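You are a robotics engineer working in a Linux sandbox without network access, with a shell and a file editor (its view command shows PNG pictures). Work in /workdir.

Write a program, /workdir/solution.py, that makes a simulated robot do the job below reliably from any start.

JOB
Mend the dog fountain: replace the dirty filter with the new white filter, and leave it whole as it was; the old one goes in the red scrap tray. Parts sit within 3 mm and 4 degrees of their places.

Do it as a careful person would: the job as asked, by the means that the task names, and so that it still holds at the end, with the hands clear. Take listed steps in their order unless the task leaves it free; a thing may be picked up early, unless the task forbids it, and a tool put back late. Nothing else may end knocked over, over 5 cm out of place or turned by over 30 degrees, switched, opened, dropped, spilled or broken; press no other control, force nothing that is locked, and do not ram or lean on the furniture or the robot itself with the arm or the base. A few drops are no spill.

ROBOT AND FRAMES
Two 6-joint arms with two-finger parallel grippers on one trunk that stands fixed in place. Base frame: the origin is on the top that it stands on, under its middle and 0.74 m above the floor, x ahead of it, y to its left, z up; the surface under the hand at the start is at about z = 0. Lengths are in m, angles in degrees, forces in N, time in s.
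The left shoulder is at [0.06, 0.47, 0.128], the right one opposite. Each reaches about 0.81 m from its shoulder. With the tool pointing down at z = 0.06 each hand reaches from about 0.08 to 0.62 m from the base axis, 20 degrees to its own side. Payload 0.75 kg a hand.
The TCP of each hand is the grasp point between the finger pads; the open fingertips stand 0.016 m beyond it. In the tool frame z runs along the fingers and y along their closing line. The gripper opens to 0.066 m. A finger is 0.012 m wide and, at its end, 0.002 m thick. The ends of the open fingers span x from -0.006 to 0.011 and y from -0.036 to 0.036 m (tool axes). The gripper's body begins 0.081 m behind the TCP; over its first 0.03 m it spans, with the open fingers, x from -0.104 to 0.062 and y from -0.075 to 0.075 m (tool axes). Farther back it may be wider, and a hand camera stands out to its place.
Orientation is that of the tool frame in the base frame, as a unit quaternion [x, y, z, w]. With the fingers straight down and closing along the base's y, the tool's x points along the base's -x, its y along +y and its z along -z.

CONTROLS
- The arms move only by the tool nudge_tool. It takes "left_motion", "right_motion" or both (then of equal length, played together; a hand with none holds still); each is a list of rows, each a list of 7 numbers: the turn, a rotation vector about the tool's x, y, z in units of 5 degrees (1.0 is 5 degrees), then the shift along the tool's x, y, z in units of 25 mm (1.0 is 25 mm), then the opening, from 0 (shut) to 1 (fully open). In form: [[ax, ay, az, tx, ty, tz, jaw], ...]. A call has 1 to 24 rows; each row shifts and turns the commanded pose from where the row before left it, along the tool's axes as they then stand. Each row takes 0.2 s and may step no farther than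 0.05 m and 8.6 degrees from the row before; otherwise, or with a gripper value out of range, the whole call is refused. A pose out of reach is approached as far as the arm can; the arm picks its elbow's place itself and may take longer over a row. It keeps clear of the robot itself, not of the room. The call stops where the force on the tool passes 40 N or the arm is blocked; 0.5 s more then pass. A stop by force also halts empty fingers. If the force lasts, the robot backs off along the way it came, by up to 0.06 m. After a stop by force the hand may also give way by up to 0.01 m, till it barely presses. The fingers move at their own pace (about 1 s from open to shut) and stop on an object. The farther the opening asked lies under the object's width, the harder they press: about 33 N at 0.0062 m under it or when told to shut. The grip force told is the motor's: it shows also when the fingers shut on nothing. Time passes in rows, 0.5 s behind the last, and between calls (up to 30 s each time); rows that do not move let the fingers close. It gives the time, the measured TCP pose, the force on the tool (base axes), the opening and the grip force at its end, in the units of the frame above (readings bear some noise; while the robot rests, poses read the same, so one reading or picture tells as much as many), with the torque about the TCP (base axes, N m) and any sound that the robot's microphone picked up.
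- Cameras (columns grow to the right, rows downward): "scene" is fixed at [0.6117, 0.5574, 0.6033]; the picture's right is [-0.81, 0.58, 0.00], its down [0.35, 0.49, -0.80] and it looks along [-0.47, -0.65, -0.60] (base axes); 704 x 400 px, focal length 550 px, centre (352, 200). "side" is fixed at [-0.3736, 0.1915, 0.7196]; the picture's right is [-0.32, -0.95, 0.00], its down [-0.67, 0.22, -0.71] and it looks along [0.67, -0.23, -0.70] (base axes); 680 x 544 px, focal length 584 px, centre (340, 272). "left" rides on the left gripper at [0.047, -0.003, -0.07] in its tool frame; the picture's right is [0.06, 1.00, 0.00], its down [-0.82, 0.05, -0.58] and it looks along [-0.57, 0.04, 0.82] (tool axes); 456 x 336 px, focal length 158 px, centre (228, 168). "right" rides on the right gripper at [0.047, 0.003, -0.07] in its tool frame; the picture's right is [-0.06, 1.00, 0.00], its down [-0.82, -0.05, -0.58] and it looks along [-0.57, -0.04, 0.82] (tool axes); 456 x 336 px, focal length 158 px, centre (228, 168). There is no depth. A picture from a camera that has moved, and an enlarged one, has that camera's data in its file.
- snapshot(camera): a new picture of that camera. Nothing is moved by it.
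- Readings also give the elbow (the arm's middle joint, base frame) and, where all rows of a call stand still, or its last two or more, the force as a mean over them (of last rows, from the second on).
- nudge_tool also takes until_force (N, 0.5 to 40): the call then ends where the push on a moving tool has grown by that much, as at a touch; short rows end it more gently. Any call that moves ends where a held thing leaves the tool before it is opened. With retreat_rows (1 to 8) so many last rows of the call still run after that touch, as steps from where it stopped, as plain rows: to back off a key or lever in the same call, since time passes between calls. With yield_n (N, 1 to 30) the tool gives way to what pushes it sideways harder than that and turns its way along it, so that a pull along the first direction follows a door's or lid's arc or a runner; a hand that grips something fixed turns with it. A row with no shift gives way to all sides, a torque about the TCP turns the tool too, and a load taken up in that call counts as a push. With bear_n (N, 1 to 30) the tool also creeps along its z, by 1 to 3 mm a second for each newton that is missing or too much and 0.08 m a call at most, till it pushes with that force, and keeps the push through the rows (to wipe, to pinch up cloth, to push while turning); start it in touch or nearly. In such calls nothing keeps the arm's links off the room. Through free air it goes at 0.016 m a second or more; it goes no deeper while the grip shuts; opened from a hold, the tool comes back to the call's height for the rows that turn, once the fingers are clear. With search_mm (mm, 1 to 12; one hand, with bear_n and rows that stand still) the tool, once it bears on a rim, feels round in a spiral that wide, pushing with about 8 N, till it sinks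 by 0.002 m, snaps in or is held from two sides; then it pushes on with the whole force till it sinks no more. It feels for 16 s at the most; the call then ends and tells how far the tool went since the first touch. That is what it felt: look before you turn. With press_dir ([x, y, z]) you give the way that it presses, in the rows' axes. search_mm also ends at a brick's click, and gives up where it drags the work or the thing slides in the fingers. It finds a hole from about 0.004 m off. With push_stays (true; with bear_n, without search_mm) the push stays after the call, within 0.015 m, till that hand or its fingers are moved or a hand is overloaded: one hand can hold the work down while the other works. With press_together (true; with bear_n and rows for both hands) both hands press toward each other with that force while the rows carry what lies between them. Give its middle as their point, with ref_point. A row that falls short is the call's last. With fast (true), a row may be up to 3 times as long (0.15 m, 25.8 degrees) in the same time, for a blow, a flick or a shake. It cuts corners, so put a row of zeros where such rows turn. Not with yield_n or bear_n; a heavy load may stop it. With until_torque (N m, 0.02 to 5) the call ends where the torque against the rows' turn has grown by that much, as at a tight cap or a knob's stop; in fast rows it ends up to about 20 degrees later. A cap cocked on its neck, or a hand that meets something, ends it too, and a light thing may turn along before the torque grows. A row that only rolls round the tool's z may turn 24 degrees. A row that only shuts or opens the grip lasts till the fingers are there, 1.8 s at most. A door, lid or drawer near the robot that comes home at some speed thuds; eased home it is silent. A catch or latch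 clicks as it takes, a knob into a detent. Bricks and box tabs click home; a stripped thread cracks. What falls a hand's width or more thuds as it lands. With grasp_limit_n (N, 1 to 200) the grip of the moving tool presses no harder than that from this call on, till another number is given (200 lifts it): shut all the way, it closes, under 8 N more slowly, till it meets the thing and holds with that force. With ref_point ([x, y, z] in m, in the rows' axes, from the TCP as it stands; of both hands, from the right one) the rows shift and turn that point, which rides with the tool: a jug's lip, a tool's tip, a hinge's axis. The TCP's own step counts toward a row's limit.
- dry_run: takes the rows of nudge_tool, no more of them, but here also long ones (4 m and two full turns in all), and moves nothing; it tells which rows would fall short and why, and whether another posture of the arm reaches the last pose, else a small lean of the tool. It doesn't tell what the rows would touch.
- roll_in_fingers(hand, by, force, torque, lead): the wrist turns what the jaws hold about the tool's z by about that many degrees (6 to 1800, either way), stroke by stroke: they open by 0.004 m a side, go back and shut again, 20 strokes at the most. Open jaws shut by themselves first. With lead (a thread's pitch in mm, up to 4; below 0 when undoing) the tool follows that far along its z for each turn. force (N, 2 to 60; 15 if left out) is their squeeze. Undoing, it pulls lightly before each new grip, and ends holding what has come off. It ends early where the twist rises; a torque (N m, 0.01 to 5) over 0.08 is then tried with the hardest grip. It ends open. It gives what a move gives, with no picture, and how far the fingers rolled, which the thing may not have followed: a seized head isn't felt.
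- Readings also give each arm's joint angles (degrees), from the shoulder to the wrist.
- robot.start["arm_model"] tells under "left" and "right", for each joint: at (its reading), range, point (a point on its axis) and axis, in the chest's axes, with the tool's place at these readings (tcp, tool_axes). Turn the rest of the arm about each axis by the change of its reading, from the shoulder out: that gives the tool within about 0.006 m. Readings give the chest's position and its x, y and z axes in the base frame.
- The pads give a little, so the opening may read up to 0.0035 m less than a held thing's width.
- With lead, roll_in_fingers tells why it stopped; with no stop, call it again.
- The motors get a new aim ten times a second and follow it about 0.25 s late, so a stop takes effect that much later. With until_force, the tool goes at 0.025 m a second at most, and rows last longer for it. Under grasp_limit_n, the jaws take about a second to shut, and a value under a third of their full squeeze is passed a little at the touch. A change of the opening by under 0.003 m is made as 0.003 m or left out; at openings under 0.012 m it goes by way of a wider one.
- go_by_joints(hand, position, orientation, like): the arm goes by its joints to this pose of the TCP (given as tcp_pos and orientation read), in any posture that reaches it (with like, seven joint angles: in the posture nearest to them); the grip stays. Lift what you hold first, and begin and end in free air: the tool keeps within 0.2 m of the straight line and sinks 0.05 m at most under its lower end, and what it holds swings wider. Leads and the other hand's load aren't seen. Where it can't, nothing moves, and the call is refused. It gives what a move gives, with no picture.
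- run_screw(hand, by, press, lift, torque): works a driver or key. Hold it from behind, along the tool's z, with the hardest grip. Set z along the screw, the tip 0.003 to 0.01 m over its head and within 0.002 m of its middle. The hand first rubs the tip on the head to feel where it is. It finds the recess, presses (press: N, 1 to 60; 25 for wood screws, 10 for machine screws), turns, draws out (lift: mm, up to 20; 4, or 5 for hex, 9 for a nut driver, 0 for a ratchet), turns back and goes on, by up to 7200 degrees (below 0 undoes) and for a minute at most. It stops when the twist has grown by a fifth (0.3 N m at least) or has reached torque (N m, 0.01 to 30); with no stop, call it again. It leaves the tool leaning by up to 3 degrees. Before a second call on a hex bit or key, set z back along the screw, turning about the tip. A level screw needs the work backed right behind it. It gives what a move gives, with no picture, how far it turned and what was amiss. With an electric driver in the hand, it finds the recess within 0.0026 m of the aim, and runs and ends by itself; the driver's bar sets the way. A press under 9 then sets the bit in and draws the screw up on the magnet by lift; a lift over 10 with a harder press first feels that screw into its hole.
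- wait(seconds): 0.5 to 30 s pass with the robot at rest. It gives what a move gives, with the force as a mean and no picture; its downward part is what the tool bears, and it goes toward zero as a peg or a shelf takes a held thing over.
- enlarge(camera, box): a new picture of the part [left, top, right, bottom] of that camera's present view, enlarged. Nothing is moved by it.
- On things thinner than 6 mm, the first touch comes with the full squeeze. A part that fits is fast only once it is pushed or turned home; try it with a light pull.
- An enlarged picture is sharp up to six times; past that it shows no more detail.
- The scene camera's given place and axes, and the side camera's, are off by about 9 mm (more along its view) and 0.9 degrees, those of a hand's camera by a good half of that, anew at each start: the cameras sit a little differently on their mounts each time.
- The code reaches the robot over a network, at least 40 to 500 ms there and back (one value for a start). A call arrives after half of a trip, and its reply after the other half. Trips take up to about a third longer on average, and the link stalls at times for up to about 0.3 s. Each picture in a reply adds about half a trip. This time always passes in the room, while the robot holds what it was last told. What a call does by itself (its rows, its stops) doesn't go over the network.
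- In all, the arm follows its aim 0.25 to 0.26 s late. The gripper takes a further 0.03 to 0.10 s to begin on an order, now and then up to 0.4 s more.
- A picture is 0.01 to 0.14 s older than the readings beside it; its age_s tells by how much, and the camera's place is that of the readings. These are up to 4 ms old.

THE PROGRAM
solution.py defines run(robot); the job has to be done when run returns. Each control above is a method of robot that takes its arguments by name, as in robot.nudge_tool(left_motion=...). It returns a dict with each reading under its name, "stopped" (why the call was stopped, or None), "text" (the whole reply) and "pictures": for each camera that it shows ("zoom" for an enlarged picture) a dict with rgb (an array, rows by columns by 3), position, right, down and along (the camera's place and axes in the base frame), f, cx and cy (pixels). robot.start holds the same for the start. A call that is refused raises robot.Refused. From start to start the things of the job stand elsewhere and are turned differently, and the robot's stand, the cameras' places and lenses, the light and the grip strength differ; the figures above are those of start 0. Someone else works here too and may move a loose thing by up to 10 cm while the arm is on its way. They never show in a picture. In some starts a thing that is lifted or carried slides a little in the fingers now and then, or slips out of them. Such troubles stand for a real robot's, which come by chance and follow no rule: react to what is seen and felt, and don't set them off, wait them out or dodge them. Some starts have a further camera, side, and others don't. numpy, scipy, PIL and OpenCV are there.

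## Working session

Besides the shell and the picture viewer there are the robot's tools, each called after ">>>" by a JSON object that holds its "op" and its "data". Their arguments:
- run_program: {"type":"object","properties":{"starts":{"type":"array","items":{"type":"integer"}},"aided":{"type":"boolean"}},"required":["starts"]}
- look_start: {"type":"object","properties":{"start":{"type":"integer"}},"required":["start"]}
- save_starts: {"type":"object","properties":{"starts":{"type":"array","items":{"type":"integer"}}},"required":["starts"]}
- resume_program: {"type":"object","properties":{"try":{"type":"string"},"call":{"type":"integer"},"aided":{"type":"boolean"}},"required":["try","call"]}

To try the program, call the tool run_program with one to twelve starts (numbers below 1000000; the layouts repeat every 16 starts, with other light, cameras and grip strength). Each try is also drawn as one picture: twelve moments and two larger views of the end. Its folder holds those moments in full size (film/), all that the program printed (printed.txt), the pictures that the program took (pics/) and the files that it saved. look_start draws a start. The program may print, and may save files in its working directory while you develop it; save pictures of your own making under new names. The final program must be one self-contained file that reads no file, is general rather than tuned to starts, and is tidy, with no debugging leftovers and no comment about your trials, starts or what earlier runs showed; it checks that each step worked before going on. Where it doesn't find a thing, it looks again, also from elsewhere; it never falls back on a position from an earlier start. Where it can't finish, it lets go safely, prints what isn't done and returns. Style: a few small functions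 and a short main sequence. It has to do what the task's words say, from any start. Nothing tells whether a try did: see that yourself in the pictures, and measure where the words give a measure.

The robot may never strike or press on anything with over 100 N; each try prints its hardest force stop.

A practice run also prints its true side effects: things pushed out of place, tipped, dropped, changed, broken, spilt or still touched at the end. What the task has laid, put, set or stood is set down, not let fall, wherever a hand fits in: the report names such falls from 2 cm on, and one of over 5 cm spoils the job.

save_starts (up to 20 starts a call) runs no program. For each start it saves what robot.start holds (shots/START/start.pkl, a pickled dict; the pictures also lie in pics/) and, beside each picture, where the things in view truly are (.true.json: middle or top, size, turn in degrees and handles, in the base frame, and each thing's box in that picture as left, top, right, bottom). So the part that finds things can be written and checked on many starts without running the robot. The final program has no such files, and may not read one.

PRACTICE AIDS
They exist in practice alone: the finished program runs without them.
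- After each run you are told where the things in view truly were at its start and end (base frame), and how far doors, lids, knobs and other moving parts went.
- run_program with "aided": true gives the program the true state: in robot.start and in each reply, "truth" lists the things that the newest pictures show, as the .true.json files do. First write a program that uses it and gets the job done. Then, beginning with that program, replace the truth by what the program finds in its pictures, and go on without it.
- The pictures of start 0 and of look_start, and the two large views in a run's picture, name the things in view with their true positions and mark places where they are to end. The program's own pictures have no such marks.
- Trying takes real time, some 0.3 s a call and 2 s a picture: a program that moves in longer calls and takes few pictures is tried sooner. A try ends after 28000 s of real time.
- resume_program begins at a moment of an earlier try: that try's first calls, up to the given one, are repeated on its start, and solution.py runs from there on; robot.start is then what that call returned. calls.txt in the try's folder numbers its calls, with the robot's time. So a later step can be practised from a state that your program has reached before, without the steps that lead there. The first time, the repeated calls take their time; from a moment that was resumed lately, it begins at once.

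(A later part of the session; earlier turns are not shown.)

>>> {"op": "run_program", "data": {"starts": [8,17,18,19,20,21], "aided": true}}

```text
start 8: the program ran to its end; ended at 336 s after 292 calls; force stops 0; side effects: none; picture: runs/024_start8/film.png
truly, at the start (base frame, m): dog fountain bowl middle [0.21, -0.153, 0.039], turned -74.0 degrees; white filter middle [0.362, -0.274, 0.018], turned -80.0 degrees; fountain drinking dish middle [0.21, -0.153, 0.075], turned -74.0 degrees; fountain spout middle [0.21, -0.153, 0.095], turned -74.0 degrees; fountain bell middle [0.21, -0.153, 0.13], turned -74.0 degrees; scrap tray top [0.481, -0.212, 0.004], turned -45.0 degrees; filter board middle [0.366, -0.307, 0.004], turned -42.0 degrees; red scrap tray middle [0.481, -0.212, 0.013], turned -45.0 degrees
truly, at the end (base frame, m): dog fountain bowl middle [0.21, -0.154, 0.039], turned -74.0 degrees; white filter middle [0.21, -0.153, 0.05], turned -49.0 degrees; fountain drinking dish middle [0.21, -0.153, 0.075], turned -79.0 degrees; fountain spout middle [0.21, -0.154, 0.095], turned -79.0 degrees; fountain bell middle [0.21, -0.154, 0.13], turned -70.0 degrees; dirty filter middle [0.492, -0.201, 0.014], turned -105.0 degrees; scrap tray top [0.481, -0.212, 0.004], turned -45.0 degrees; filter board middle [0.366, -0.307, 0.004], turned -42.0 degrees
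sounds: ['pop', 'pop', 'snap', 'snap']

start 17: the program ran to its end; ended at 332 s after 309 calls; force stops 0; side effects: none; picture: runs/024_start17/film.png
truly, at the start (base frame, m): dog fountain bowl middle [0.175, -0.066, 0.039], turned 90.0 degrees; white filter middle [0.179, 0.208, 0.018], turned 152.0 degrees; fountain drinking dish middle [0.175, -0.066, 0.075], turned 90.0 degrees; fountain spout middle [0.175, -0.066, 0.095], turned 90.0 degrees; fountain bell middle [0.175, -0.066, 0.13], turned 90.0 degrees; scrap tray top [0.01, 0.187, 0.004], turned 87.0 degrees; filter board middle [0.159, 0.185, 0.004], turned 69.0 degrees; red scrap tray middle [0.01, 0.187, 0.013], turned 87.0 degrees
truly, at the end (base frame, m): dog fountain bowl middle [0.175, -0.067, 0.039], turned 90.0 degrees; white filter middle [0.176, -0.068, 0.05], turned 139.0 degrees; fountain drinking dish middle [0.175, -0.066, 0.075], turned 90.0 degrees; fountain spout middle [0.175, -0.067, 0.095], turned 89.0 degrees; fountain bell middle [0.175, -0.067, 0.13], turned 88.0 degrees; dirty filter middle [0.01, 0.178, 0.014], turned 67.0 degrees; scrap tray top [0.01, 0.187, 0.004], turned 87.0 degrees; orange t-shirt middle [0.38, -0.561, 0.011], its own corners (two of the hem, then the upper outer ends) [[0.26, -0.585, 0.013], [0.262, -0.52, 0.009], [0.348, -0.491, 0.009], [0.347, -0.634, 0.011]], the middle of its top edge [0.255, -0.564, 0.008], 27% lying open
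sounds: ['pop', 'pop', 'snap', 'snap']

start 18: the program ran to its end; ended at 360 s after 265 calls; force stops 0; side effects: none; picture: runs/024_start18/film.png
truly, at the start (base frame, m): dog fountain bowl middle [0.273, -0.113, 0.039], turned -61.0 degrees; white filter middle [0.334, -0.356, 0.017], turned -50.0 degrees; fountain drinking dish middle [0.273, -0.113, 0.075], turned -61.0 degrees; fountain spout middle [0.273, -0.113, 0.095], turned -61.0 degrees; fountain bell middle [0.273, -0.113, 0.13], turned -61.0 degrees; scrap tray top [0.479, -0.222, 0.004], turned -49.0 degrees; filter board middle [0.378, -0.315, 0.004], turned -45.0 degrees; red scrap tray middle [0.479, -0.222, 0.013], turned -49.0 degrees
truly, at the end (base frame, m): dog fountain bowl middle [0.272, -0.113, 0.039], turned -61.0 degrees; white filter middle [0.273, -0.113, 0.05], turned -13.0 degrees; fountain drinking dish middle [0.273, -0.113, 0.075], turned -54.0 degrees; fountain spout middle [0.272, -0.113, 0.095], turned -52.0 degrees; fountain bell middle [0.272, -0.113, 0.13], turned -57.0 degrees; dirty filter middle [0.489, -0.213, 0.014], turned -89.0 degrees; scrap tray top [0.479, -0.222, 0.004], turned -49.0 degrees; filter board middle [0.378, -0.315, 0.004], turned -45.0 degrees
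sounds: ['pop', 'pop', 'snap', 'snap']

start 19: the program ran to its end; ended at 364 s after 284 calls; force stops 0; side effects: none; picture: runs/024_start19/film.png
truly, at the start (base frame, m): dog fountain bowl middle [0.218, -0.053, 0.039], turned 64.0 degrees; white filter middle [0.137, 0.161, 0.018], turned 113.0 degrees; fountain drinking dish middle [0.218, -0.053, 0.075], turned 64.0 degrees; fountain spout middle [0.218, -0.053, 0.095], turned 64.0 degrees; fountain bell middle [0.218, -0.053, 0.13], turned 64.0 degrees; scrap tray top [0.013, 0.205, 0.004], turned 84.0 degrees; filter board middle [0.156, 0.194, 0.004], turned 96.0 degrees; red scrap tray middle [0.013, 0.205, 0.013], turned 84.0 degrees
truly, at the end (base frame, m): dog fountain bowl middle [0.217, -0.056, 0.039], turned 64.0 degrees; white filter middle [0.217, -0.057, 0.05], turned 114.0 degrees; fountain drinking dish middle [0.216, -0.056, 0.075], turned 67.0 degrees; fountain spout middle [0.217, -0.056, 0.095], turned 66.0 degrees; fountain bell middle [0.217, -0.056, 0.13], turned 63.0 degrees; dirty filter middle [0.014, 0.193, 0.014], turned 40.0 degrees; scrap tray top [0.013, 0.205, 0.004], turned 84.0 degrees; orange t-shirt middle [0.38, -0.561, 0.011], its own corners (two of the hem, then the upper outer ends) [[0.26, -0.585, 0.013], [0.262, -0.52, 0.009], [0.348, -0.491, 0.009], [0.347, -0.634, 0.011]], the middle of its top edge [0.255, -0.564, 0.008], 27% lying open
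sounds: ['pop', 'pop', 'snap', 'snap']

start 20: the program ran to its end; ended at 307 s after 270 calls; force stops 0; side effects: none; picture: runs/024_start20/film.png
truly, at the start (base frame, m): dog fountain bowl middle [0.182, -0.162, 0.039], turned -1.0 degrees; white filter middle [0.373, -0.334, 0.018], turned 175.0 degrees; fountain drinking dish middle [0.182, -0.162, 0.075], turned -1.0 degrees; fountain bell middle [0.182, -0.162, 0.13], turned -1.0 degrees; scrap tray top [0.461, -0.194, 0.004], turned -49.0 degrees; filter board middle [0.363, -0.302, 0.004], turned -41.0 degrees; red scrap tray middle [0.461, -0.194, 0.013], turned -49.0 degrees; dog fountain leaflet middle [0.557, -0.039, 0.133], turned -46.0 degrees
truly, at the end (base frame, m): dog fountain bowl middle [0.182, -0.163, 0.039], turned -1.0 degrees; white filter middle [0.181, -0.163, 0.05], turned -140.0 degrees; fountain drinking dish middle [0.182, -0.163, 0.075], turned -1.0 degrees; fountain bell middle [0.182, -0.163, 0.13], turned 12.0 degrees; dirty filter middle [0.465, -0.187, 0.014], turned -37.0 degrees; scrap tray top [0.461, -0.194, 0.004], turned -49.0 degrees; filter board middle [0.362, -0.302, 0.004], turned -41.0 degrees
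[204 232s] bowl=[182, -163, 39]/0 white=[181, -163, 50]/0 dish=[182, -163, 75]/0 bell=[212, -506, 13]/0 tray=[461, -194, 13]/0 spout=[182, -163, 95]/0 dirty=[465, -187, 14]/0
Trouble: the bell is no longer where it was.
sounds: ['pop', 'pop', 'snap', 'snap']

start 21: the program ran to its end; ended at 325 s after 267 calls; force stops 0; side effects: none; picture: runs/024_start21/film.png
truly, at the start (base frame, m): dog fountain bowl middle [0.194, -0.089, 0.039], turned 120.0 degrees; white filter middle [0.147, 0.155, 0.018], turned -143.0 degrees; fountain drinking dish middle [0.194, -0.089, 0.075], turned 120.0 degrees; fountain spout middle [0.194, -0.089, 0.095], turned 120.0 degrees; fountain bell middle [0.194, -0.089, 0.13], turned 120.0 degrees; scrap tray top [0.019, 0.17, 0.004], turned 92.0 degrees; filter board middle [0.155, 0.19, 0.004], turned 90.0 degrees; red scrap tray middle [0.019, 0.17, 0.013], turned 92.0 degrees
truly, at the end (base frame, m): dog fountain bowl middle [0.194, -0.089, 0.039], turned 120.0 degrees; white filter middle [0.194, -0.09, 0.05], turned -143.0 degrees; fountain drinking dish middle [0.193, -0.09, 0.075], turned 117.0 degrees; fountain spout middle [0.194, -0.089, 0.095], turned 117.0 degrees; fountain bell middle [0.194, -0.089, 0.13], turned 119.0 degrees; dirty filter middle [0.01, 0.161, 0.014], turned 93.0 degrees; scrap tray top [0.019, 0.17, 0.004], turned 92.0 degrees; orange t-shirt middle [0.38, -0.561, 0.011], its own corners (two of the hem, then the upper outer ends) [[0.26, -0.585, 0.013], [0.262, -0.52, 0.009], [0.348, -0.491, 0.009], [0.347, -0.634, 0.011]], the middle of its top edge [0.255, -0.564, 0.008], 27% lying open
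sounds: ['pop', 'pop', 'snap', 'snap']
```

```bash
cd /workdir/dev; ls; cat build.sh; wc -l p*.py; ls ../runs | tail -15
```

```text
b1.py
b2.py
build.sh
c1.py
c2.py
c3.py
c4.py
d1.py
e_head.py
exp.py
hooks.py
last.sh
lib0.py
lib1.py
m1.py
m2.py
m3.py
m4.py
m5.py
mont.py
old
p1_vision.py
p1b_find.py
p2_hand.py
p3_job.py
p3_pan.py
p3_try.py
rv.py
t2.py
tv.py
vt.py
#!/bin/bash
cd /workdir/dev
cat p1_vision.py p1b_find.py p2_hand.py p3_job.py > lib1.py
if [ "$1" = final ]; then cp lib1.py ../solution.py; else cat lib1.py hooks.py > ../solution.py; fi
python3 -c "import runpy; runpy.run_path('/workdir/solution.py')" && wc -l ../solution.py
  273 p1_vision.py
   77 p1b_find.py
  226 p2_hand.py
  317 p3_job.py
   16 p3_pan.py
  153 p3_try.py
 1062 total
021_start7
021_start9
022_start14
023_start12
023_start14
023_start15
023_start16
023_start6
023_start8
024_start17
024_start18
024_start19
024_start20
024_start21
024_start8
```

```bash
cd /workdir/dev; cat p1_vision.py p1b_find.py
```

```text
"""Replace the filter of the dog fountain."""
from dataclasses import dataclass, field

import cv2
import numpy as np
from scipy import ndimage
from scipy.spatial.transform import Rotation

MM = 0.001
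UP = np.array([0.0, 0.0, 1.0])


def unit(v):
    return v / np.linalg.norm(v)


def flat(v):
    return np.asarray(v) * [1, 1, 0]


def gap(a, b):
    """Distance between points, seen from above."""
    return np.linalg.norm(flat(a - b), axis=-1)


def angle(a, b):
    return np.degrees(np.arccos(np.clip(a @ b, -1, 1)))


def swing(a, b):
    """The shortest rotation that takes direction a to direction b."""
    return Rotation.align_vectors([b], [a])[0]


def spokes(axis, count, phase=0.0):
    """Directions spread evenly round an axis."""
    first = unit(np.cross(axis, [0.31, 0.95, 0.04]))
    turn = phase + np.arange(count) * 2 * np.pi / count
    return np.outer(np.cos(turn), first) + np.outer(np.sin(turn), np.cross(axis, first))


# ---------------------------------------------------------------- the parts

@dataclass
class Pose:
    """Where a round part is: the middle of its underside and its axis; how well a picture bore that out."""
    foot: np.ndarray
    axis: np.ndarray = field(default_factory=lambda: UP)
    score: float = 0.0

    def at(self, height):
        return self.foot + height * self.axis


@dataclass(eq=False)
class Part:
    """A body of revolution. Lengths in the profile and the rings are in mm."""
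    name: str
    colour: str
    profile: list           # (radius, height) round its outline
    rings: list             # further edges: (radius, height, lip that they are seen through, darker inside)
    levels: tuple = (0.0,)  # heights at which its underside may be found
    seat: float = 0.0       # height of its underside in the fountain
    hold: float = 0.0       # height of the fingertips over its underside in a grip
    width: float = 0.0      # opening of the fingers in a grip
    tilt: float = 60.0      # the most by which it may be found tilted

    @property
    def radius(self):
        return max(r for r, _ in self.profile) * MM

    @property
    def height(self):
        return max(z for _, z in self.profile) * MM

    def cloud(self, pose):
        out = spokes(pose.axis, 96)
        return np.vstack([pose.at(z * MM) + r * MM * out for r, z in self.profile])

    def edges(self, view, pose):
        """Points on the edges that the view should show, their normals in the picture, and which are darker inside."""
        cloud = self.cloud(pose)
        cloud = cloud[view.depth(cloud) > 0.01]
        normals = [spokes(UP, 72)[:, :2]]
        points = [cloud[np.argmax(view.project(cloud) @ normals[0].T, axis=0)]]
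        darker = [np.zeros(72, bool)]
        eye = (view.origin - pose.foot) @ pose.axis
        for r, z, lip, dark in self.rings:
            if (eye > z * MM) != (z > 0):
                continue
            out = spokes(pose.axis, 16 if r < 10 else 48)
            ring = pose.at(z * MM) + r * MM * out
            seen = view.depth(ring) > 0.01
            if lip:
                through = ring + (view.origin - ring) * (lip[1] - z) * MM / (eye - z * MM)
                seen &= np.linalg.norm(through - pose.at(lip[1] * MM), axis=1) < lip[0] * MM
            ring, out = ring[seen], out[seen]
            along = view.project(ring + 1e-4 * np.cross(pose.axis, out)) - view.project(ring)
            normal = along[:, ::-1] * [-1, 1] / np.linalg.norm(along, axis=1, keepdims=True)
            points.append(ring)
            normals.append(normal if z > 0 else -normal)
            darker.append(np.full(len(ring), dark))
        return np.vstack(points), np.vstack(normals), np.concatenate(darker)


FILTER_RINGS = [(27, 20, None, False), (7, 18.6, (8.5, 20), True)]
FILTER = dict(profile=[(27, 0), (27, 20)], levels=(0.005, 0.04), seat=0.040, hold=0.005, width=0.053)
NEW_FILTER = Part("white filter", "pale", rings=FILTER_RINGS, **FILTER)
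OLD_FILTER = Part("dirty filter", "warm", rings=FILTER_RINGS + [(23.8, 20, None, True)], **FILTER)
BELL = Part("bell", "pale", [(27, 0), (27, 12), (26.2, 15.4), (23.8, 18.6), (19.5, 21.6), (13, 24.1), (3, 25.7)],
            [(3, 25.7, None, True), (8, -0.1, None, True)], (0.0, 0.065, 0.1175), seat=0.1175, hold=0.003, width=0.053)
DISH = Part("dish", "pale", [(89, 0), (89, 3.2)], [], (0.0, 0.062), seat=0.062, hold=0.015, width=0.039)
BOWL = Part("bowl", "cool", [(85.5, 0), (95.6, 64), (95.6, 70.5)],
            [(79.6, 62.2, (91.7, 72), False), (76.4, 9.3, (79.6, 62.2), False)], tilt=10)
STEM = Part("stem", "dark", [(9.5, 60), (9.5, 78)], [])
TRAY = Part("scrap tray", "red", [(60, 0), (60, 20)], [])
HOLE_COUNT, HOLE_CIRCLE = 24, 0.072     # the drain holes of the dish
STEM_TOP, SPOUT_TOP, TRAY_FLOOR = 0.078, 0.129, 0.004
COLLAR_TOP, SPOUT_FOOT = 0.089, 0.061
PRESS_HOLD = {DISH: 0.0625, BELL: -0.002}   # the dish is pressed home by the tip of the spout, which stands in its collar


# ---------------------------------------------------------------- seeing

def sample(image, pixels):
    xy = np.float32(pixels).reshape(-1, pixels.shape[-2], 2)
    values = cv2.remap(image, xy[..., 0], xy[..., 1], cv2.INTER_LINEAR, borderMode=cv2.BORDER_REPLICATE)
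    return values.reshape(pixels.shape[:-1] + image.shape[2:])


class View:
    """A picture with its camera."""

    def __init__(self, picture):
        self.origin = np.array(picture["position"], float)
        self.axes = Rotation.from_matrix([picture[k] for k in ("right", "down", "along")]).as_matrix()
        self.f = picture["f"]
        self.centre = np.array([picture["cx"], picture["cy"]]) - 0.5
        self.image = cv2.GaussianBlur(np.log(np.float32(picture["rgb"]) + 15), (0, 0), 0.7)
        self.slope = [cv2.Sobel(self.image, cv2.CV_32F, dx, 1 - dx, scale=1 / 8) for dx in (1, 0)]
        self.clear = np.zeros(self.image.shape[:2], np.float32)
        self.clear[2:-2, 2:-2] = 1

    def depth(self, points):
        return (points - self.origin) @ self.axes[2]

    def project(self, points):
        local = (points - self.origin) @ self.axes.T
        return self.centre + self.f * local[..., :2] / np.maximum(local[..., 2:], 1e-3)

    def rays(self, pixels):
        return np.c_[(pixels - self.centre) / self.f, np.ones(len(pixels))] @ self.axes

    def hide(self, points):
        """Disregard what a convex thing covers."""
        hull = cv2.convexHull(np.int32(np.round(self.project(points))))
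        cv2.fillConvexPoly(self.clear, hull, 0)
        cv2.polylines(self.clear, [hull], True, 0, 5)

    def jacobian(self, points, pivot):
        """How the pixels of points move with a shift and with a turn about the pivot."""
        local = (self.project(points) - self.centre) / self.f
        shift = (self.axes[:2] - local[:, :, None] * self.axes[2]) * (self.f / self.depth(points))[:, None, None]
        return np.concatenate([shift, np.cross((points - pivot)[:, None], shift)], axis=2)

    def nearest_edges(self, pixels, normals, darker, reach):
        """How far along each normal the likeliest edge lies, and its strength from 0 to 1."""
        steps = np.linspace(-2.5 * reach - 1, 2.5 * reach + 1, 2 * int(min(4 * reach + 2, 40)) + 1)
        at = pixels[:, None] + steps[:, None] * normals[:, None]
        dx, dy = (sample(s, at) for s in self.slope)
        across = dx * normals[:, :1, None] + dy * normals[:, 1:, None]
        size = np.linalg.norm(across, axis=2)
        strength = size / (size + 0.05) * (size ** 2 / ((dx ** 2 + dy ** 2).sum(2) + 1e-9)) ** 2
        strength *= (sample(self.clear, at) > 0.99) & ~(darker[:, None] & (across.sum(2) < 0))
        peak = (size[:, 1:-1] >= size[:, :-2]) & (size[:, 1:-1] > size[:, 2:])
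        strength = strength[:, 1:-1] * peak
        row, best = np.arange(len(pixels)), np.argmax(strength * np.exp(-0.5 * (steps[1:-1] / reach) ** 2), axis=1)
        before, here, after = (size[row, best + k] for k in range(3))
        between = np.clip(0.5 * (before - after) / np.minimum(before - 2 * here + after, -1e-9), -1, 1)
        return steps[best + 1] + between * (steps[1] - steps[0]), strength[row, best]


def solve(rows, offsets, weights, tolerance, pose, guess, slack):
    """One robust step from the pose toward the picture, held to the guess within slack (m, degrees)."""
    stiffness = np.repeat([1 / slack[0], 1 / np.radians(slack[1])], 3) ** 2
    back = np.r_[guess.foot - pose.foot, np.cross(pose.axis, guess.axis)]
    step, trust = np.zeros(6), weights
    for _ in range(5):
        step = np.linalg.solve((rows.T * trust) @ rows + np.diag(stiffness), (rows.T * trust) @ offsets + stiffness * back)
        trust = weights / (1 + ((offsets - rows @ step) / tolerance) ** 2) ** 2
    return step


def fit_edges(view, part, pose, guess, reach, slack):
    """Fit the part's edges to the picture; the score is the share of them that is found."""
    scale = view.f / max(view.depth(guess.at(part.height)), 0.02)
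    fine = max(1.0, 0.4 * MM * scale)
    for width in np.r_[np.geomspace(max(reach * scale, fine), fine, 7), fine, fine]:
        if view.depth(pose.at(part.height)) < 0.02:
            return Pose(guess.foot, guess.axis)
        points, normals, darker = part.edges(view, pose)
        seen = sample(view.clear, view.project(points)) > 0.99
        if seen.sum() < 0.2 * len(points):
            return Pose(guess.foot, guess.axis)
        points, normals, darker = points[seen], normals[seen], darker[seen]
        offsets, strength = view.nearest_edges(view.project(points), normals, darker, width)
        rows = np.einsum("nk,nkj->nj", normals, view.jacobian(points, pose.foot))
        step = solve(rows, offsets, strength * (1 + darker) / width ** 2, width, pose, guess, slack)
        pose = Pose(pose.foot + step[:3], Rotation.from_rotvec(step[3:]).apply(pose.axis))
    found = (abs(offsets) < fine) & (strength > 0.25)
    pose.score = min(found.mean(), 0.3 + found[darker].mean()) if darker.any() else found.mean()
    return pose


def dark_spots(view, pose, half):
    """Pixels of the dark spots of a drain hole's size in the plane of the dish."""
    cell, (first, second) = 0.0008, spokes(pose.axis, 4)[:2]
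    ticks = np.arange(-half, half, cell)
    pixels = view.project(pose.at(DISH.height) + ticks[:, None, None] * first + ticks[:, None] * second)
    grey = cv2.GaussianBlur(sample(view.image.mean(2), pixels), (0, 0), 0.8)
    dark = cv2.morphologyEx(grey, cv2.MORPH_BLACKHAT, np.ones((11, 11), np.uint8))
    labels, count = ndimage.label((dark > 0.12) & (dark > 0.5 * ndimage.maximum_filter(dark, 9)))
    clear, spots = (sample(view.clear, pixels) > 0.99) & (np.hypot(ticks[:, None], ticks) < half), []
    for label, box in enumerate(ndimage.find_objects(labels), 1):
        blob = labels[box] == label
        if 4 <= min(blob.shape) and max(blob.shape) <= 10 and blob.mean() > 0.55 and clear[box].all():
            spots.append(np.average(pixels[box][blob], axis=0, weights=dark[box][blob]))
    return np.reshape(spots, (-1, 2))


def hole_circle(xy):
    """The middle of the circle of drain holes among points in its plane, and which points lie on it."""
    a, b, c = np.random.default_rng(0).choice(xy, (3, 1500))
    b, c = b - a, c - a
    middles = a + (abs(b) ** 2 * c - abs(c) ** 2 * b) / (np.conj(b) * c - b * np.conj(c) + 1e-12)
    radii = abs(middles - a)
    on = (abs(abs(xy - middles[:, None]) - radii[:, None]) < 0.002) & (abs(radii / HOLE_CIRCLE - 1) < 0.25)[:, None]
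    best = np.argmax(on.sum(1))
    return middles[best], on[best]


def fit_dish(view, guess, reach):
    """Fit the dish by its drain holes; the score is the share of the holes in view that is found."""
    spots = dark_spots(view, guess, HOLE_CIRCLE + 2.5 * reach + 0.006)
    if len(spots) < 6:
        return Pose(guess.foot, guess.axis)
    top, rays, (first, second) = guess.at(DISH.height), view.rays(spots), spokes(guess.axis, 4)[:2]
    hits = view.origin - top + rays * ((top - view.origin) @ guess.axis / (rays @ guess.axis))[:, None]
    xy = hits @ first + 1j * (hits @ second)
    middle, on = hole_circle(xy)
    if on.sum() < 6:
        return Pose(guess.foot, guess.axis)
    phase = np.angle(np.exp(1j * HOLE_COUNT * np.angle(xy[on] - middle)).sum()) / HOLE_COUNT
    top = top + middle.real * first + middle.imag * second
    top = view.origin + (top - view.origin) * HOLE_CIRCLE / np.mean(abs(xy[on] - middle))
    pose, out = Pose(top - DISH.height * guess.axis, guess.axis), spokes(guess.axis, HOLE_COUNT, phase)
    for width in np.geomspace(0.004, 0.0007, 8):
        holes = pose.at(DISH.height) + HOLE_CIRCLE * out
        holes = holes[sample(view.clear, view.project(holes)) > 0.99]
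        if len(holes) < 6:
            return Pose(guess.foot, guess.axis)
        offsets = spots - view.project(holes)[:, None]
        offsets = offsets[np.arange(len(holes)), np.argmin(np.linalg.norm(offsets, axis=2), axis=1)]
        miss = np.linalg.norm(offsets, axis=1) * view.depth(holes) / view.f
        rows = view.jacobian(holes, pose.foot).reshape(-1, 6)
        step = solve(rows, offsets.ravel(), np.repeat(10.0 * (miss < 2 * width), 2),
                     width * view.f / view.depth(holes).mean(), pose, guess, (0.1, 30))
        turn = Rotation.from_rotvec(step[3:])
        pose, out = Pose(pose.foot + step[:3], turn.apply(pose.axis)), turn.apply(out)
    found = miss < 0.0007
    behind_spout = flat(holes - pose.foot) @ unit(flat(pose.foot - view.origin)) > 0.85 * HOLE_CIRCLE
    pose.score = found.sum() / (found | ~behind_spout).sum() if found.sum() >= 6 else 0.0
    return pose


def fit(view, part, guess, reach=0.004, slack=(0.01, 5)):
    """The best of fits from several starts near the guess, or None where the picture does not bear the part out."""
    random, best, start = np.random.default_rng(0), Pose(guess.foot, guess.axis), guess
    for _ in range(24):
        pose = fit_dish(view, start, reach) if part is DISH else fit_edges(view, part, start, guess, reach, slack)
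        likely = -0.05 < pose.foot[2] < max(guess.foot[2], *part.levels) + 0.05 and angle(pose.axis, UP) < part.tilt
        if likely and angle(pose.axis, guess.axis) < 4 * slack[1] and pose.score > best.score:
            best = pose
        if best.score > 0.82:
            break
        middle = best if best.score > 0.3 and random.random() < 0.6 else guess
        start = Pose(middle.foot + random.normal(0, 0.6 * reach, 3), unit(guess.axis + random.normal(0, np.radians(slack[1]) / 2, 3)))
    return best if best.score > 0.55 else None


# ---------------------------------------------------------------- searching the table

CELL = 0.003
GRID = np.stack(np.meshgrid(np.arange(-0.3, 0.8, CELL), np.arange(-0.8, 0.8, CELL), 0.0, indexing="ij"), -1)[:, :, 0]


def colours(view):
    """Masks of the picture, judged against the wood of the table so that the camera's colour cast drops out."""
    r, g, b = np.moveaxis(view.image, 2, 0)
    tones = np.dstack([r - b, r - g, g])
    wooden = (r - b > 0.3) & (r - g < 0.5 * (r - b)) & (view.clear > 0)
    warm, red, light = np.moveaxis(tones - (np.median(tones[wooden], axis=0) if wooden.any() else 0), 2, 0)
    return {"wood": (abs(warm) < 0.17) & (abs(red) < 0.08) & (light > -0.9), "red": red - 0.5 * warm > 0.22,
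            "warm": warm > -0.38, "cool": warm < -0.38, "pale": (warm < -0.38) & (light > -0.35)}


def from_above(view, image, height):
    """The image laid on a level plane, and where the view shows that plane."""
    points = GRID + height * UP
    pixels, rays = view.project(points), points - view.origin
    steep = (view.depth(points) > 0.02) & (rays[..., 2] < -0.35 * np.linalg.norm(rays, axis=2))
    return sample(np.float32(image), pixels), np.float32(steep & (sample(view.clear, pixels) > 0.99))


def band(inner, outer):
    """A ring-shaped kernel for the grid, and the direction of each of its cells."""
    ticks = np.arange(-int(outer / CELL), int(outer / CELL) + 1) * CELL
    places = ticks[:, None] + 1j * ticks
    kernel = (abs(places) >= inner) & (abs(places) <= outer)
    return kernel / kernel.sum(), np.angle(places)


def coverage(view, mask, height, inner, outer):
    """For each cell of the grid, the share of a ring round it that the mask fills."""
    (laid, seen), (kernel, _) = from_above(view, mask, height), band(inner, outer)
    return cv2.filter2D(laid * seen, -1, kernel) / cv2.filter2D(seen, -1, kernel).clip(0.5)


def roundness(view, height, radius):
    """For each cell of the grid, the share of a circle round it that follows an edge."""
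    image, seen = from_above(view, view.image, height)
    slope = sum(k * cv2.Sobel(cv2.GaussianBlur(image, (0, 0), 0.7), cv2.CV_32F, dx, 1 - dx) for k, dx in ((1, 0), (1j, 1)))
    edge = (slope ** 2).sum(2) / ((abs(slope) ** 2).sum(2) + 0.06) * seen
    kernel, direction = band(radius - CELL, radius + CELL)
    return sum(cv2.filter2D(np.float32(part), -1, kernel * wave(2 * direction))
               for part, wave in ((edge.real, np.cos), (edge.imag, np.sin)))


def candidates(view, part):
    """Poses at which a wide picture may show the part, the likeliest first."""
    mask, found = colours(view)[part.colour], []
    for level in part.levels:
        height = level + 0.8 * part.height
        inside = coverage(view, mask, height, 0, 0.9 * part.radius)
        score = inside - coverage(view, mask, height, 1.2 * part.radius + 0.005, 1.5 * part.radius + 0.015)
        if part is not TRAY:
            score = (0.6 * score.clip(0) + roundness(view, height, part.radius)) * (inside > 0.5)
        for cell in zip(*np.nonzero((score == ndimage.maximum_filter(score, 21)) & (score > 0.45))):
            found.append(Pose(GRID[cell] + level * UP, UP, score[cell]))
    return sorted(found, key=lambda pose: -pose.score)
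```

```bash
cd /workdir/dev; cat p2_hand.py p3_job.py
```

```text
# ---------------------------------------------------------------- cameras and hands

TIP = np.array([0.004, 0.0, 0.016])     # middle of the fingertips, in the tool frame
TIP_CORNER = np.array([0.0095, 0.033, 0.016])
FINGER = MM * np.array([[11, -0.5, 17], [11, 3, 17], [-2, -0.5, 17], [20, 8, -28], [20, 50, -28],
                        [20, 50, -55], [-30, 50, -55], [-30, 3, -45]])
WRIST_LENGTH, ARM_REACH = 0.216, 0.58
HOVER, LOOKOUT, TRUNK_BERTH = 0.2, 0.33, 0.16


class Trouble(Exception):
    """A step did not work; it may be tried again."""


class Camera:
    """A fixed camera."""

    def __init__(self, robot, name):
        self.robot, self.name, self.lens = robot, name, View(robot.start["pictures"][name])

    def mounted(self, view):
        return view

    def look(self, point=None, radius=0.0):
        """The whole picture, or a close-up of what lies within the radius round a point."""
        lens, size = self.mounted(self.lens), np.array(self.lens.image.shape[1::-1])
        share = 1.0 if point is None else max(2.3 * radius * lens.f / max(lens.depth(point), 0.01) / size[1], 1 / 6)
        if share > 0.8:
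            return self.mounted(View(self.robot.snapshot(camera=self.name)["pictures"][self.name]))
        corner = np.clip(lens.project(point) - share * size / 2, 0, size * (1 - share))
        box = [int(v) for v in (*corner, *(corner + share * size))]
        return self.mounted(View(self.robot.enlarge(camera=self.name, box=box)["pictures"]["zoom"]))

    def measure(self, part, guess, **options):
        return fit(self.look(guess.at(part.height / 2), part.radius + 0.015), part, guess, **options)


class Hand(Camera):
    """One arm with its camera. Its places are those of the fingertips; its axes allow for the droop that was seen."""

    def __init__(self, robot, name):
        super().__init__(robot, name)
        self.reading = robot.start
        self.shoulder = np.add(robot.start["chest position"], robot.start["arm_model"][name]["point"][1])
        self.jaw, self.lean, self.heard_snap = 1.0, 0.0, False
        self.held = None                    # the part in the fingers
        self.grip = None                    # and its pose in the tool frame
        self.droop = Rotation.identity()    # in the axes of the arm's upright plane
        self.mount = np.zeros(3)            # how far the camera sits from its given place
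        self.camera = self.read_axes.inv().apply([self.lens.origin - self.tcp, *self.lens.axes])

    @property
    def tcp(self):
        return np.array(self.reading[f"{self.name}_tcp_pos"])

    @property
    def read_axes(self):
        return Rotation.from_quat(self.reading[f"{self.name}_orientation"])

    @property
    def opening(self):
        return self.reading[f"{self.name}_grip_width"]

    @property
    def force(self):
        return np.array(self.reading[f"{self.name}_contact_force"])

    @property
    def lost_grip(self):
        return self.held is not None and self.opening < self.held.width - 0.008

    @property
    def axes(self):
        return self.correction(self.tcp) * self.read_axes

    @property
    def tip(self):
        return self.tcp + self.axes.apply(TIP)

    @property
    def load(self):
        """The pose of the held part."""
        return Pose(self.tcp + self.axes.apply(self.grip.foot), self.axes.apply(self.grip.axis))

    def note_grip(self, pose):
        self.grip = Pose(*self.axes.inv().apply([pose.foot - self.tcp, pose.axis]))

    def facing(self, point):
        x, y, _ = point - self.shoulder
        return Rotation.from_euler("z", np.arctan2(y, x))

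    def correction(self, point):
        return self.facing(point) * self.droop * self.facing(point).inv()

    def stance(self, point, lean):
        """Fingers down, closing across the arm, leaning away from the shoulder."""
        return self.facing(point) * Rotation.from_euler("y", 180 - lean, degrees=True)

    def lean_for(self, *points):
        """The least lean with which the hand can hover over all the points and work there."""
        for lean in range(0, 45, 3):
            backs = [-self.stance(point, lean).apply(UP) for point in points]
            wrists = [flat(point) + above + WRIST_LENGTH * back
                      for point, back in zip(points, backs) for above in (0.13 * UP, HOVER * back / back[2])]
            if np.linalg.norm(wrists - self.shoulder, axis=1).max() < ARM_REACH:
                break
        return lean

    def rows(self, tip, axes, step):
        goal = tip - axes.apply(TIP)
        turn = (self.read_axes.inv() * self.correction(goal).inv() * axes).as_rotvec()
        count = int(max(np.linalg.norm(goal - self.tcp) / step, np.degrees(np.linalg.norm(turn)) / 6)) + 1
        on_the_way = self.read_axes * Rotation.from_rotvec(np.outer(np.arange(count), turn / count))
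        return [[*map(float, np.degrees(turn) / 5 / count), *map(float, shift / 0.025 / count), self.jaw]
                for shift in on_the_way.inv().apply(goal - self.tcp)]

    def nudge(self, rows, **options):
        """Run rows; tells why they were stopped, if they were."""
        for first in range(0, len(rows), 24):
            self.reading = self.robot.nudge_tool(**{f"{self.name}_motion": rows[first:first + 24]}, **options)
            self.heard_snap |= any(line.startswith("heard") and "snap" in line for line in self.reading["text"].splitlines())
            if self.lost_grip:
                raise Trouble(f"the {self.held.name} slipped out of the fingers")
            if self.reading["stopped"]:
                return self.reading["stopped"]

    def move(self, tip, axes=None, within=0.02, step=0.03):
        """Go in a straight line, then make up for what the soft joints fell short by."""
        axes = self.axes if axes is None else axes
        for _ in range(4):
            if reason := self.nudge(self.rows(tip, axes, step)):
                raise Trouble(f"the {self.name} arm was {reason}")
            if np.linalg.norm(self.tip - tip) < within:
                return
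        if np.linalg.norm(self.tip - tip) > 0.02:
            raise Trouble(f"the {self.name} hand does not get to its place")

    def shift(self, by, step=0.005, **options):
        """Go a short way without turning, since the joints' friction makes a small turn into a drift."""
        self.nudge(self.rows(self.tip + by, self.axes, step), **options)

    def rise(self, height):
        if self.tip[2] < height - 0.01:
            self.move(flat(self.tip) + height * UP, step=0.015)

    def travel(self, tip, axes):
        """Move, giving the robot's trunk a berth."""
        way = tip - self.tip
        share = -flat(self.tip) @ way / max(flat(way) @ way, 1e-9)
        nearest = self.tip + share * way
        if 0.1 < share < 0.9 and np.linalg.norm(flat(nearest)) < TRUNK_BERTH - 0.01:
            turn = Rotation.from_rotvec(share * (axes * self.axes.inv()).as_rotvec())
            self.move(TRUNK_BERTH * unit(flat(nearest)) + nearest[2] * UP, turn * self.axes)
        self.move(tip, axes)

    def hover(self, point):
        """Go where the camera has a free view of a point on the table."""
        beyond, lean = (0.05, self.lean + 6) if self.held else (0.0, self.lean)
        axes = self.stance(point, lean)
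        tip = flat(point) - axes.apply([beyond, 0, HOVER / np.cos(np.radians(lean))])
        if np.linalg.norm(tip - self.tip) > 0.02 or (axes * self.axes.inv()).magnitude() > 0.08:
            self.rise(HOVER)
            self.travel(tip, axes)

    def look_out(self, heading):
        """Go high up near the shoulder, facing so many degrees toward the robot's other side."""
        out = Rotation.from_euler("z", -np.sign(self.shoulder[1]) * heading, degrees=True).apply([0.24, 0, 0])
        tip = flat(self.shoulder) + out + LOOKOUT * UP
        if np.linalg.norm(tip - self.tip) > 0.03:
            self.rise(HOVER)
            self.travel(tip, self.stance(tip, 14))

    def holding_at(self, foot):
        """The fingertips' place and the axes that stand the held part upright at a point."""
        axes = self.stance(foot, self.lean)
        axes = swing(axes.apply(self.grip.axis), UP) * axes
        return foot + axes.apply(TIP - self.grip.foot), axes

    def set_jaw(self, jaw):
        self.jaw = jaw
        self.nudge([[0, 0, 0, 0, 0, 0, jaw]])

    def mounted(self, view):
        view.origin = self.tcp + self.axes.apply(self.camera[0] + self.mount)
        view.axes = self.axes.apply(self.camera[1:])
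        for side in (-1, 1):
            view.hide(self.tcp + self.axes.apply((FINGER + [0, self.opening / 2, 0]) * [1, side, 1]))
        return view

    def look_past_load(self):
        """A wide picture of what lies beyond the held part; notes how that part now sits in the fingers."""
        view = self.look()
        if self.held:
            self.note_grip(fit(view, self.held, self.load, slack=(0.01, 12)) or self.load)
            view.hide(self.held.cloud(self.load))
        return view

    def level_by(self, pose):
        """Learn the droop from the seen pose of a part that stands level, and return that pose put right."""
        turn, facing = swing(pose.axis, UP), self.facing(self.tcp)
        self.droop = facing.inv() * turn * facing * self.droop
        return Pose(self.tcp + turn.apply(pose.foot - self.tcp), UP, pose.score)

    def find_fingertips(self):
        """Learn where the camera sits from the open fingertips, seen against something lighter."""
        corners = self.tcp + self.axes.apply(TIP_CORNER * [[1, -1, 1], [1, 1, 1]])
        view = self.look(corners.mean(0), 0.036)
        grey, expected = view.image.mean(2), view.project(corners)
        dark = grey < np.mean([np.median(grey[view.clear == 0]), np.median(grey[:int(expected[:, 1].min())])])
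        labels, _ = ndimage.label(ndimage.binary_opening(dark, iterations=2))
        rows, columns = np.indices(grey.shape)
        pixels = []
        for side, corner in zip((-1, 1), expected):
            near = np.hypot(columns - corner[0], rows - corner[1]) < 0.2 * view.f
            near &= side * (columns - expected[:, 0].mean()) > 0
            finger = near & (labels == np.bincount(labels[near & (view.clear == 0)], minlength=2)[1:].argmax() + 1)
            row, column = np.unravel_index(np.argmax(np.where(finger, -0.8 * side * columns - rows, -np.inf)), grey.shape)
            pixels.append([column, row])
        across = np.cross(view.rays(np.array(pixels))[:, None], np.eye(3)).reshape(6, 3)
        wanted = (across.reshape(2, 3, 3) @ (corners - view.origin)[:, :, None]).ravel()
        shift = np.linalg.lstsq(across, wanted, rcond=None)[0]
        mount = self.mount + self.axes.inv().apply(shift)
        if np.linalg.norm(across @ shift - wanted) < 0.0012 and np.linalg.norm(mount) < 0.025:
            self.mount = mount


# ---------------------------------------------------------------- the workplace

HEADINGS = (85, 25)
ROUGH = dict(reach=0.012, slack=(0.03, 12))


class Bench:
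    """The robot, and what it has seen of the table."""

    def __init__(self, robot):
        self.robot = robot
        self.hands = [Hand(robot, name) for name in ("left", "right")]
        self.cameras = [Camera(robot, name) for name in ("scene", "side") if name in robot.start["pictures"]]
        self.places = {}    # where each part was last seen or put
        self.bare = None    # the cells of the grid that are bare table

    def place(self, part):
        if part not in self.places:
            self.search(part)
        return self.places[part].foot

    def sight(self, camera, part):
        """Look the part up in a wide picture and bear it out in a close-up."""
        view = camera.look_past_load() if isinstance(camera, Hand) else camera.look()
        for guess in candidates(view, part)[:6]:
            if pose := guess if part is TRAY else camera.measure(part, guess, **ROUGH):
                return pose

    def viewpoints(self, hands):
        yield from self.cameras
        for hand in hands:
            for heading in HEADINGS:
                hand.look_out(heading)
                yield hand

    def search(self, part):
        for camera in self.viewpoints(self.hands):
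            if pose := self.sight(camera, part):
                self.places[part] = pose
                return
        raise Trouble(f"the {part.name} is nowhere to be seen")

    def hand_for(self, *parts):
        """The hand that best reaches all these parts; the other one gets out of the way."""
        points = [self.place(part) for part in parts]
        hand, other = sorted(self.hands, key=lambda hand: max(gap(hand.shoulder, point) for point in points))
        other.look_out(0)
        hand.lean = hand.lean_for(*points)
        return hand

    def approach(self, hand, part):
        """Hover over the part and measure it; look round for it if it has gone."""
        for _ in range(4):
            hand.lean = max(hand.lean, hand.lean_for(self.place(part)))
            hand.hover(self.place(part))
            guess = self.places[part]
            pose = part is not TRAY and hand.measure(part, guess, **ROUGH) or self.sight(hand, part)
            if not pose:
                self.search(part)
                raise Trouble(f"the {part.name} has moved")
            self.places[part] = pose
            if gap(pose.foot, guess.foot) < 0.035:
                return pose
        raise Trouble(f"the {part.name} can't be made out from above")

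    def survey(self, hand, part):
        """Measure the dish or the open bowl of the fountain closely, and true up the hand's camera by it."""
        pose = self.approach(hand, part)
        hand.find_fingertips()
        pose = hand.measure(part, pose, reach=0.008, slack=(0.02, 10))
        if not pose or pose.score < 0.68:
            raise Trouble(f"the {part.name} can't be seen clearly")
        pose = self.places[part] = hand.level_by(pose)
        self.places[BOWL] = Pose(pose.at(-part.seat))
        return pose

    def free_spot(self, hand, part):
        """A bare place near the fountain, with room for the part and the hand."""
        if self.bare is None:
            views = (camera.look() for camera in self.viewpoints([hand]))
            self.bare = np.any([np.prod(from_above(view, colours(view)["wood"], 0), axis=0) > 0.5 for view in views], axis=0)
        room = ndimage.distance_transform_edt(ndimage.binary_closing(self.bare, iterations=2)) * CELL
        taken = dict(self.places)
        if part is BELL:    # the dish comes off next and needs the most room
            taken[DISH] = Pose(self.free_spot(hand, DISH))
        for other, pose in taken.items():
            berth = {BOWL: 0.11, NEW_FILTER: 0.1, TRAY: 0.085}.get(other, other.radius - 0.02)
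            if other is not part:
                room = np.minimum(room, gap(GRID, pose.foot) - berth)
        reach = gap(GRID, hand.shoulder)
        room *= (0.22 < reach) & (reach < 0.5) & (np.linalg.norm(GRID, axis=2) > TRUNK_BERTH)
        worth = room.clip(None, max(0.09, part.radius + 0.04)) - 0.06 * gap(GRID, self.place(BOWL))
        best = np.unravel_index(np.argmax(np.where(room > part.radius + 0.015, worth, -1)), room.shape)
        if room[best] <= part.radius + 0.015:
            raise Trouble(f"there is no room to put the {part.name} down")
        return GRID[best]


# ---------------------------------------------------------------- handling

def grip(bench, hand, part, hold):
    """Close in on the part, looking again on the way, and shut the fingers at a height over its underside."""
    pose = bench.approach(hand, part)
    top = SPOUT_TOP - DISH.seat if part is DISH else part.height
    for height, within, reach in ((top + 0.02, 0.005, 0.01), (hold + 0.004, 0.003, 0.004), (hold, 0.002, None)):
        hand.move(pose.at(height), swing(UP, pose.axis) * hand.stance(pose.foot, hand.lean), within, 0.015)
        if reach and not (pose := hand.measure(part, pose, reach=reach)):
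            raise Trouble(f"the {part.name} is no longer where it was")
    bench.places[part] = pose
    hand.set_jaw(0.0)
    return pose


def pick_up(bench, hand, part):
    """Grip the part and draw it off along its axis."""
    pose = grip(bench, hand, part, part.hold)
    if abs(hand.opening - part.width) > 0.005:
        raise Trouble(f"the fingers did not get hold of the {part.name}")
    hand.held = part
    hand.note_grip(pose)
    hand.look_past_load()
    tip, axes = hand.tip, hand.axes
    for height in (0.012, 0.03):
        hand.move(tip + height * pose.axis, axes, step=0.005)


def carry(hand, spot, height):
    """Take the held part to over a spot, with its underside at a height."""
    hand.rise(hand.tip[2] + height - hand.load.foot[2])
    hand.travel(*hand.holding_at(flat(spot) + height * UP))
    hand.look_past_load()


def let_go(bench, hand):
    if hand.held:
        bench.places[hand.held], hand.held = hand.load, None
    hand.set_jaw(1.0)
    hand.move(hand.tip + 0.05 * UP, step=0.01)


def touch_down(hand, spot):
    """Lower the held part toward a spot till it bears on something; tells how far over the spot that is."""
    hand.move(*hand.holding_at(spot + 0.07 * UP), within=0.005)
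    for _ in range(4):
        before = hand.tip[2]
        hand.shift(spot - 0.02 * UP - hand.load.foot, 0.004, until_force=6)
        if hand.load.foot[2] < spot[2] + 0.005 or before - hand.tip[2] < 0.0015:
            break
    return hand.load.foot[2] - spot[2]


def take_aside(bench, hand, spot):
    """Bring the held part down on the table at a spot; tells how far over the table it stopped."""
    table = bench.place(BOWL)[2]
    carry(hand, spot, table + (SPOUT_TOP if hand.held is BELL else STEM_TOP) + 0.025)
    return touch_down(hand, spot + table * UP)


def glide(hand, foot, step, limit=np.inf):
    """Ease the held part down the upright to a point, steering after each short step, or till the push passes a limit."""
    for _ in range(20):
        if hand.load.foot[2] < foot[2] + step / 2 or hand.force[2] > limit:
            return
        hand.shift(0.8 * flat(foot - hand.load.foot) - step * UP)


def put_on_peg(hand, base_part, base, peg):
    """Line the held part up over a peg by sight and lower it to its seat; lift it and begin again if it catches."""
    over, seat = peg - base_part.seat, hand.held.seat - base_part.seat
    carry(hand, base.foot, base.at(over)[2] + 0.025)
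    hand.heard_snap = False
    for offset in [0, *0.0015 * spokes(UP, 5)]:
        hand.move(*hand.holding_at(base.at(over + 0.028)), step=0.005)
        for clearance, step in ((0.014, 0.005), (0.003, 0.0025)):
            base = Pose((fit(hand.look_past_load(), base_part, base, slack=(0.004, 1.5)) or base).foot)
            glide(hand, base.at(over + clearance) + offset, step)
        if gap(base.foot + offset, hand.load.foot) < 0.0015:
            limit = hand.force[2] + 6
            glide(hand, base.at(over - 0.008) + offset, 0.0025, limit)
            glide(hand, base.at(seat - 0.005) + offset, 0.004, limit)
            if hand.load.foot[2] < base.at(seat)[2] + 0.005:
                return base.at(seat)
        hand.shift((base.at(over + 0.02) - hand.load.foot)[2] * UP)
        hand.look_past_load()
    raise Trouble(f"the {hand.held.name} does not go on")


def push_down(hand):
    """Push till a snap is heard, steering so that the push stays straight, and ease off again."""
    start = aim = hand.tip
    for _ in range(24):
        if hand.heard_snap or hand.force[2] > 34 or hand.tip[2] < start[2] - 0.012:
            break
        step = flat(0.8 * (start - hand.tip) + 0.3 * MM * hand.force) - 0.003 * UP
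        hand.shift(step)
        aim = aim + step
    hand.shift(hand.tip - aim, 0.01)


def press_home(bench, hand, part):
    for _ in range(3):
        if not hand.heard_snap:
            grip(bench, hand, part, PRESS_HOLD[part])
            push_down(hand)
            let_go(bench, hand)
    if not hand.heard_snap:
        raise Trouble(f"the {part.name} has not snapped in")


def check_seat(bench, hand, part, home):
    view = hand.look(home, part.radius + 0.02)
    view.hide(STEM.cloud(Pose(home - part.seat * UP)))
    pose = fit(view, part, Pose(home))
    if not pose or abs(pose.foot[2] - home[2]) > 0.005 or gap(pose.foot, home) > 0.006 or angle(pose.axis, UP) > 6:
        raise Trouble(f"the {part.name} does not sit in its place")


# ---------------------------------------------------------------- the steps

def size_up(bench):
    for hand in bench.hands:
        hand.look_out(0)
    for part in (NEW_FILTER, TRAY):
        bench.search(part)
    hand = bench.hand_for(DISH)
    dish = bench.survey(hand, DISH)
    for part in (BELL, OLD_FILTER):
        bench.places[part] = Pose(dish.at(part.seat - DISH.seat))


def take_off(bench, part):
    hand = bench.hand_for(part, BOWL)
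    spot = bench.free_spot(hand, part)
    pick_up(bench, hand, part)
    short = take_aside(bench, hand, spot)
    if part is BELL and short > 0.04:
        put_on_peg(hand, DISH, bench.places[DISH], COLLAR_TOP + BELL.seat - SPOUT_FOOT)
        let_go(bench, hand)
        press_home(bench, hand, BELL)
        raise Trouble("the spout came off with the bell")
    let_go(bench, hand)


def scrap_old_filter(bench):
    hand = bench.hand_for(OLD_FILTER, TRAY, BOWL)
    table = bench.survey(hand, BOWL).foot[2]
    pick_up(bench, hand, OLD_FILTER)
    tray = bench.approach(hand, TRAY)
    carry(hand, tray.foot, table + 0.08)
    if touch_down(hand, flat(tray.foot) + (table + TRAY_FLOOR) * UP) > 0.01:
        raise Trouble("the dirty filter does not get down into the tray")
    let_go(bench, hand)
    if gap(bench.approach(hand, OLD_FILTER).foot, bench.approach(hand, TRAY).foot) > 0.04:
        raise Trouble("the dirty filter is not in the tray")


def put_in(bench, part):
    base_part, peg = (DISH, SPOUT_TOP) if part is BELL else (BOWL, STEM_TOP)
    if gap(bench.place(part), bench.place(BOWL)) < BOWL.radius + part.radius:
        take_off(bench, part)
    hand = bench.hand_for(part, base_part)
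    base = bench.survey(hand, base_part)
    pick_up(bench, hand, part)
    home = put_on_peg(hand, base_part, base, peg)
    let_go(bench, hand)
    check_seat(bench, hand, part, home)
    if part in PRESS_HOLD:
        press_home(bench, hand, part)


def recover(bench):
    """Free the hands after a step went wrong."""
    for hand in bench.hands:
        if hand.lost_grip:
            bench.places[hand.held], hand.held = Pose(flat(hand.load.foot)), None
        if hand.held:
            take_aside(bench, hand, bench.free_spot(hand, hand.held))
            let_go(bench, hand)
        elif hand.jaw < 1:
            hand.set_jaw(1.0)
        hand.rise(HOVER)


def attempt(bench, step, *parts):
    for _ in range(8):
        try:
            recover(bench)
            step(bench, *parts)
            return True
        except (Trouble, bench.robot.Refused) as trouble:
            print(f"Trouble: {trouble}.")
    return False


STEPS = [("find the fountain, the white filter and the tray", size_up),
         ("take the bell off", take_off, BELL),
         ("take the dish off", take_off, DISH),
         ("put the dirty filter in the tray", scrap_old_filter),
         ("put the white filter in", put_in, NEW_FILTER),
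         ("put the dish back and press its spout home", put_in, DISH),
         ("press the bell back on", put_in, BELL)]


def withdraw(bench):
    for hand in bench.hands:
        hand.look_out(0)


def run(robot):
    bench = Bench(robot)
    for done, (_, *step) in enumerate(STEPS):
        if not attempt(bench, *step):
            print("Not done:", "; ".join(name for name, *_ in STEPS[done:]))
            break
    attempt(bench, withdraw)
```

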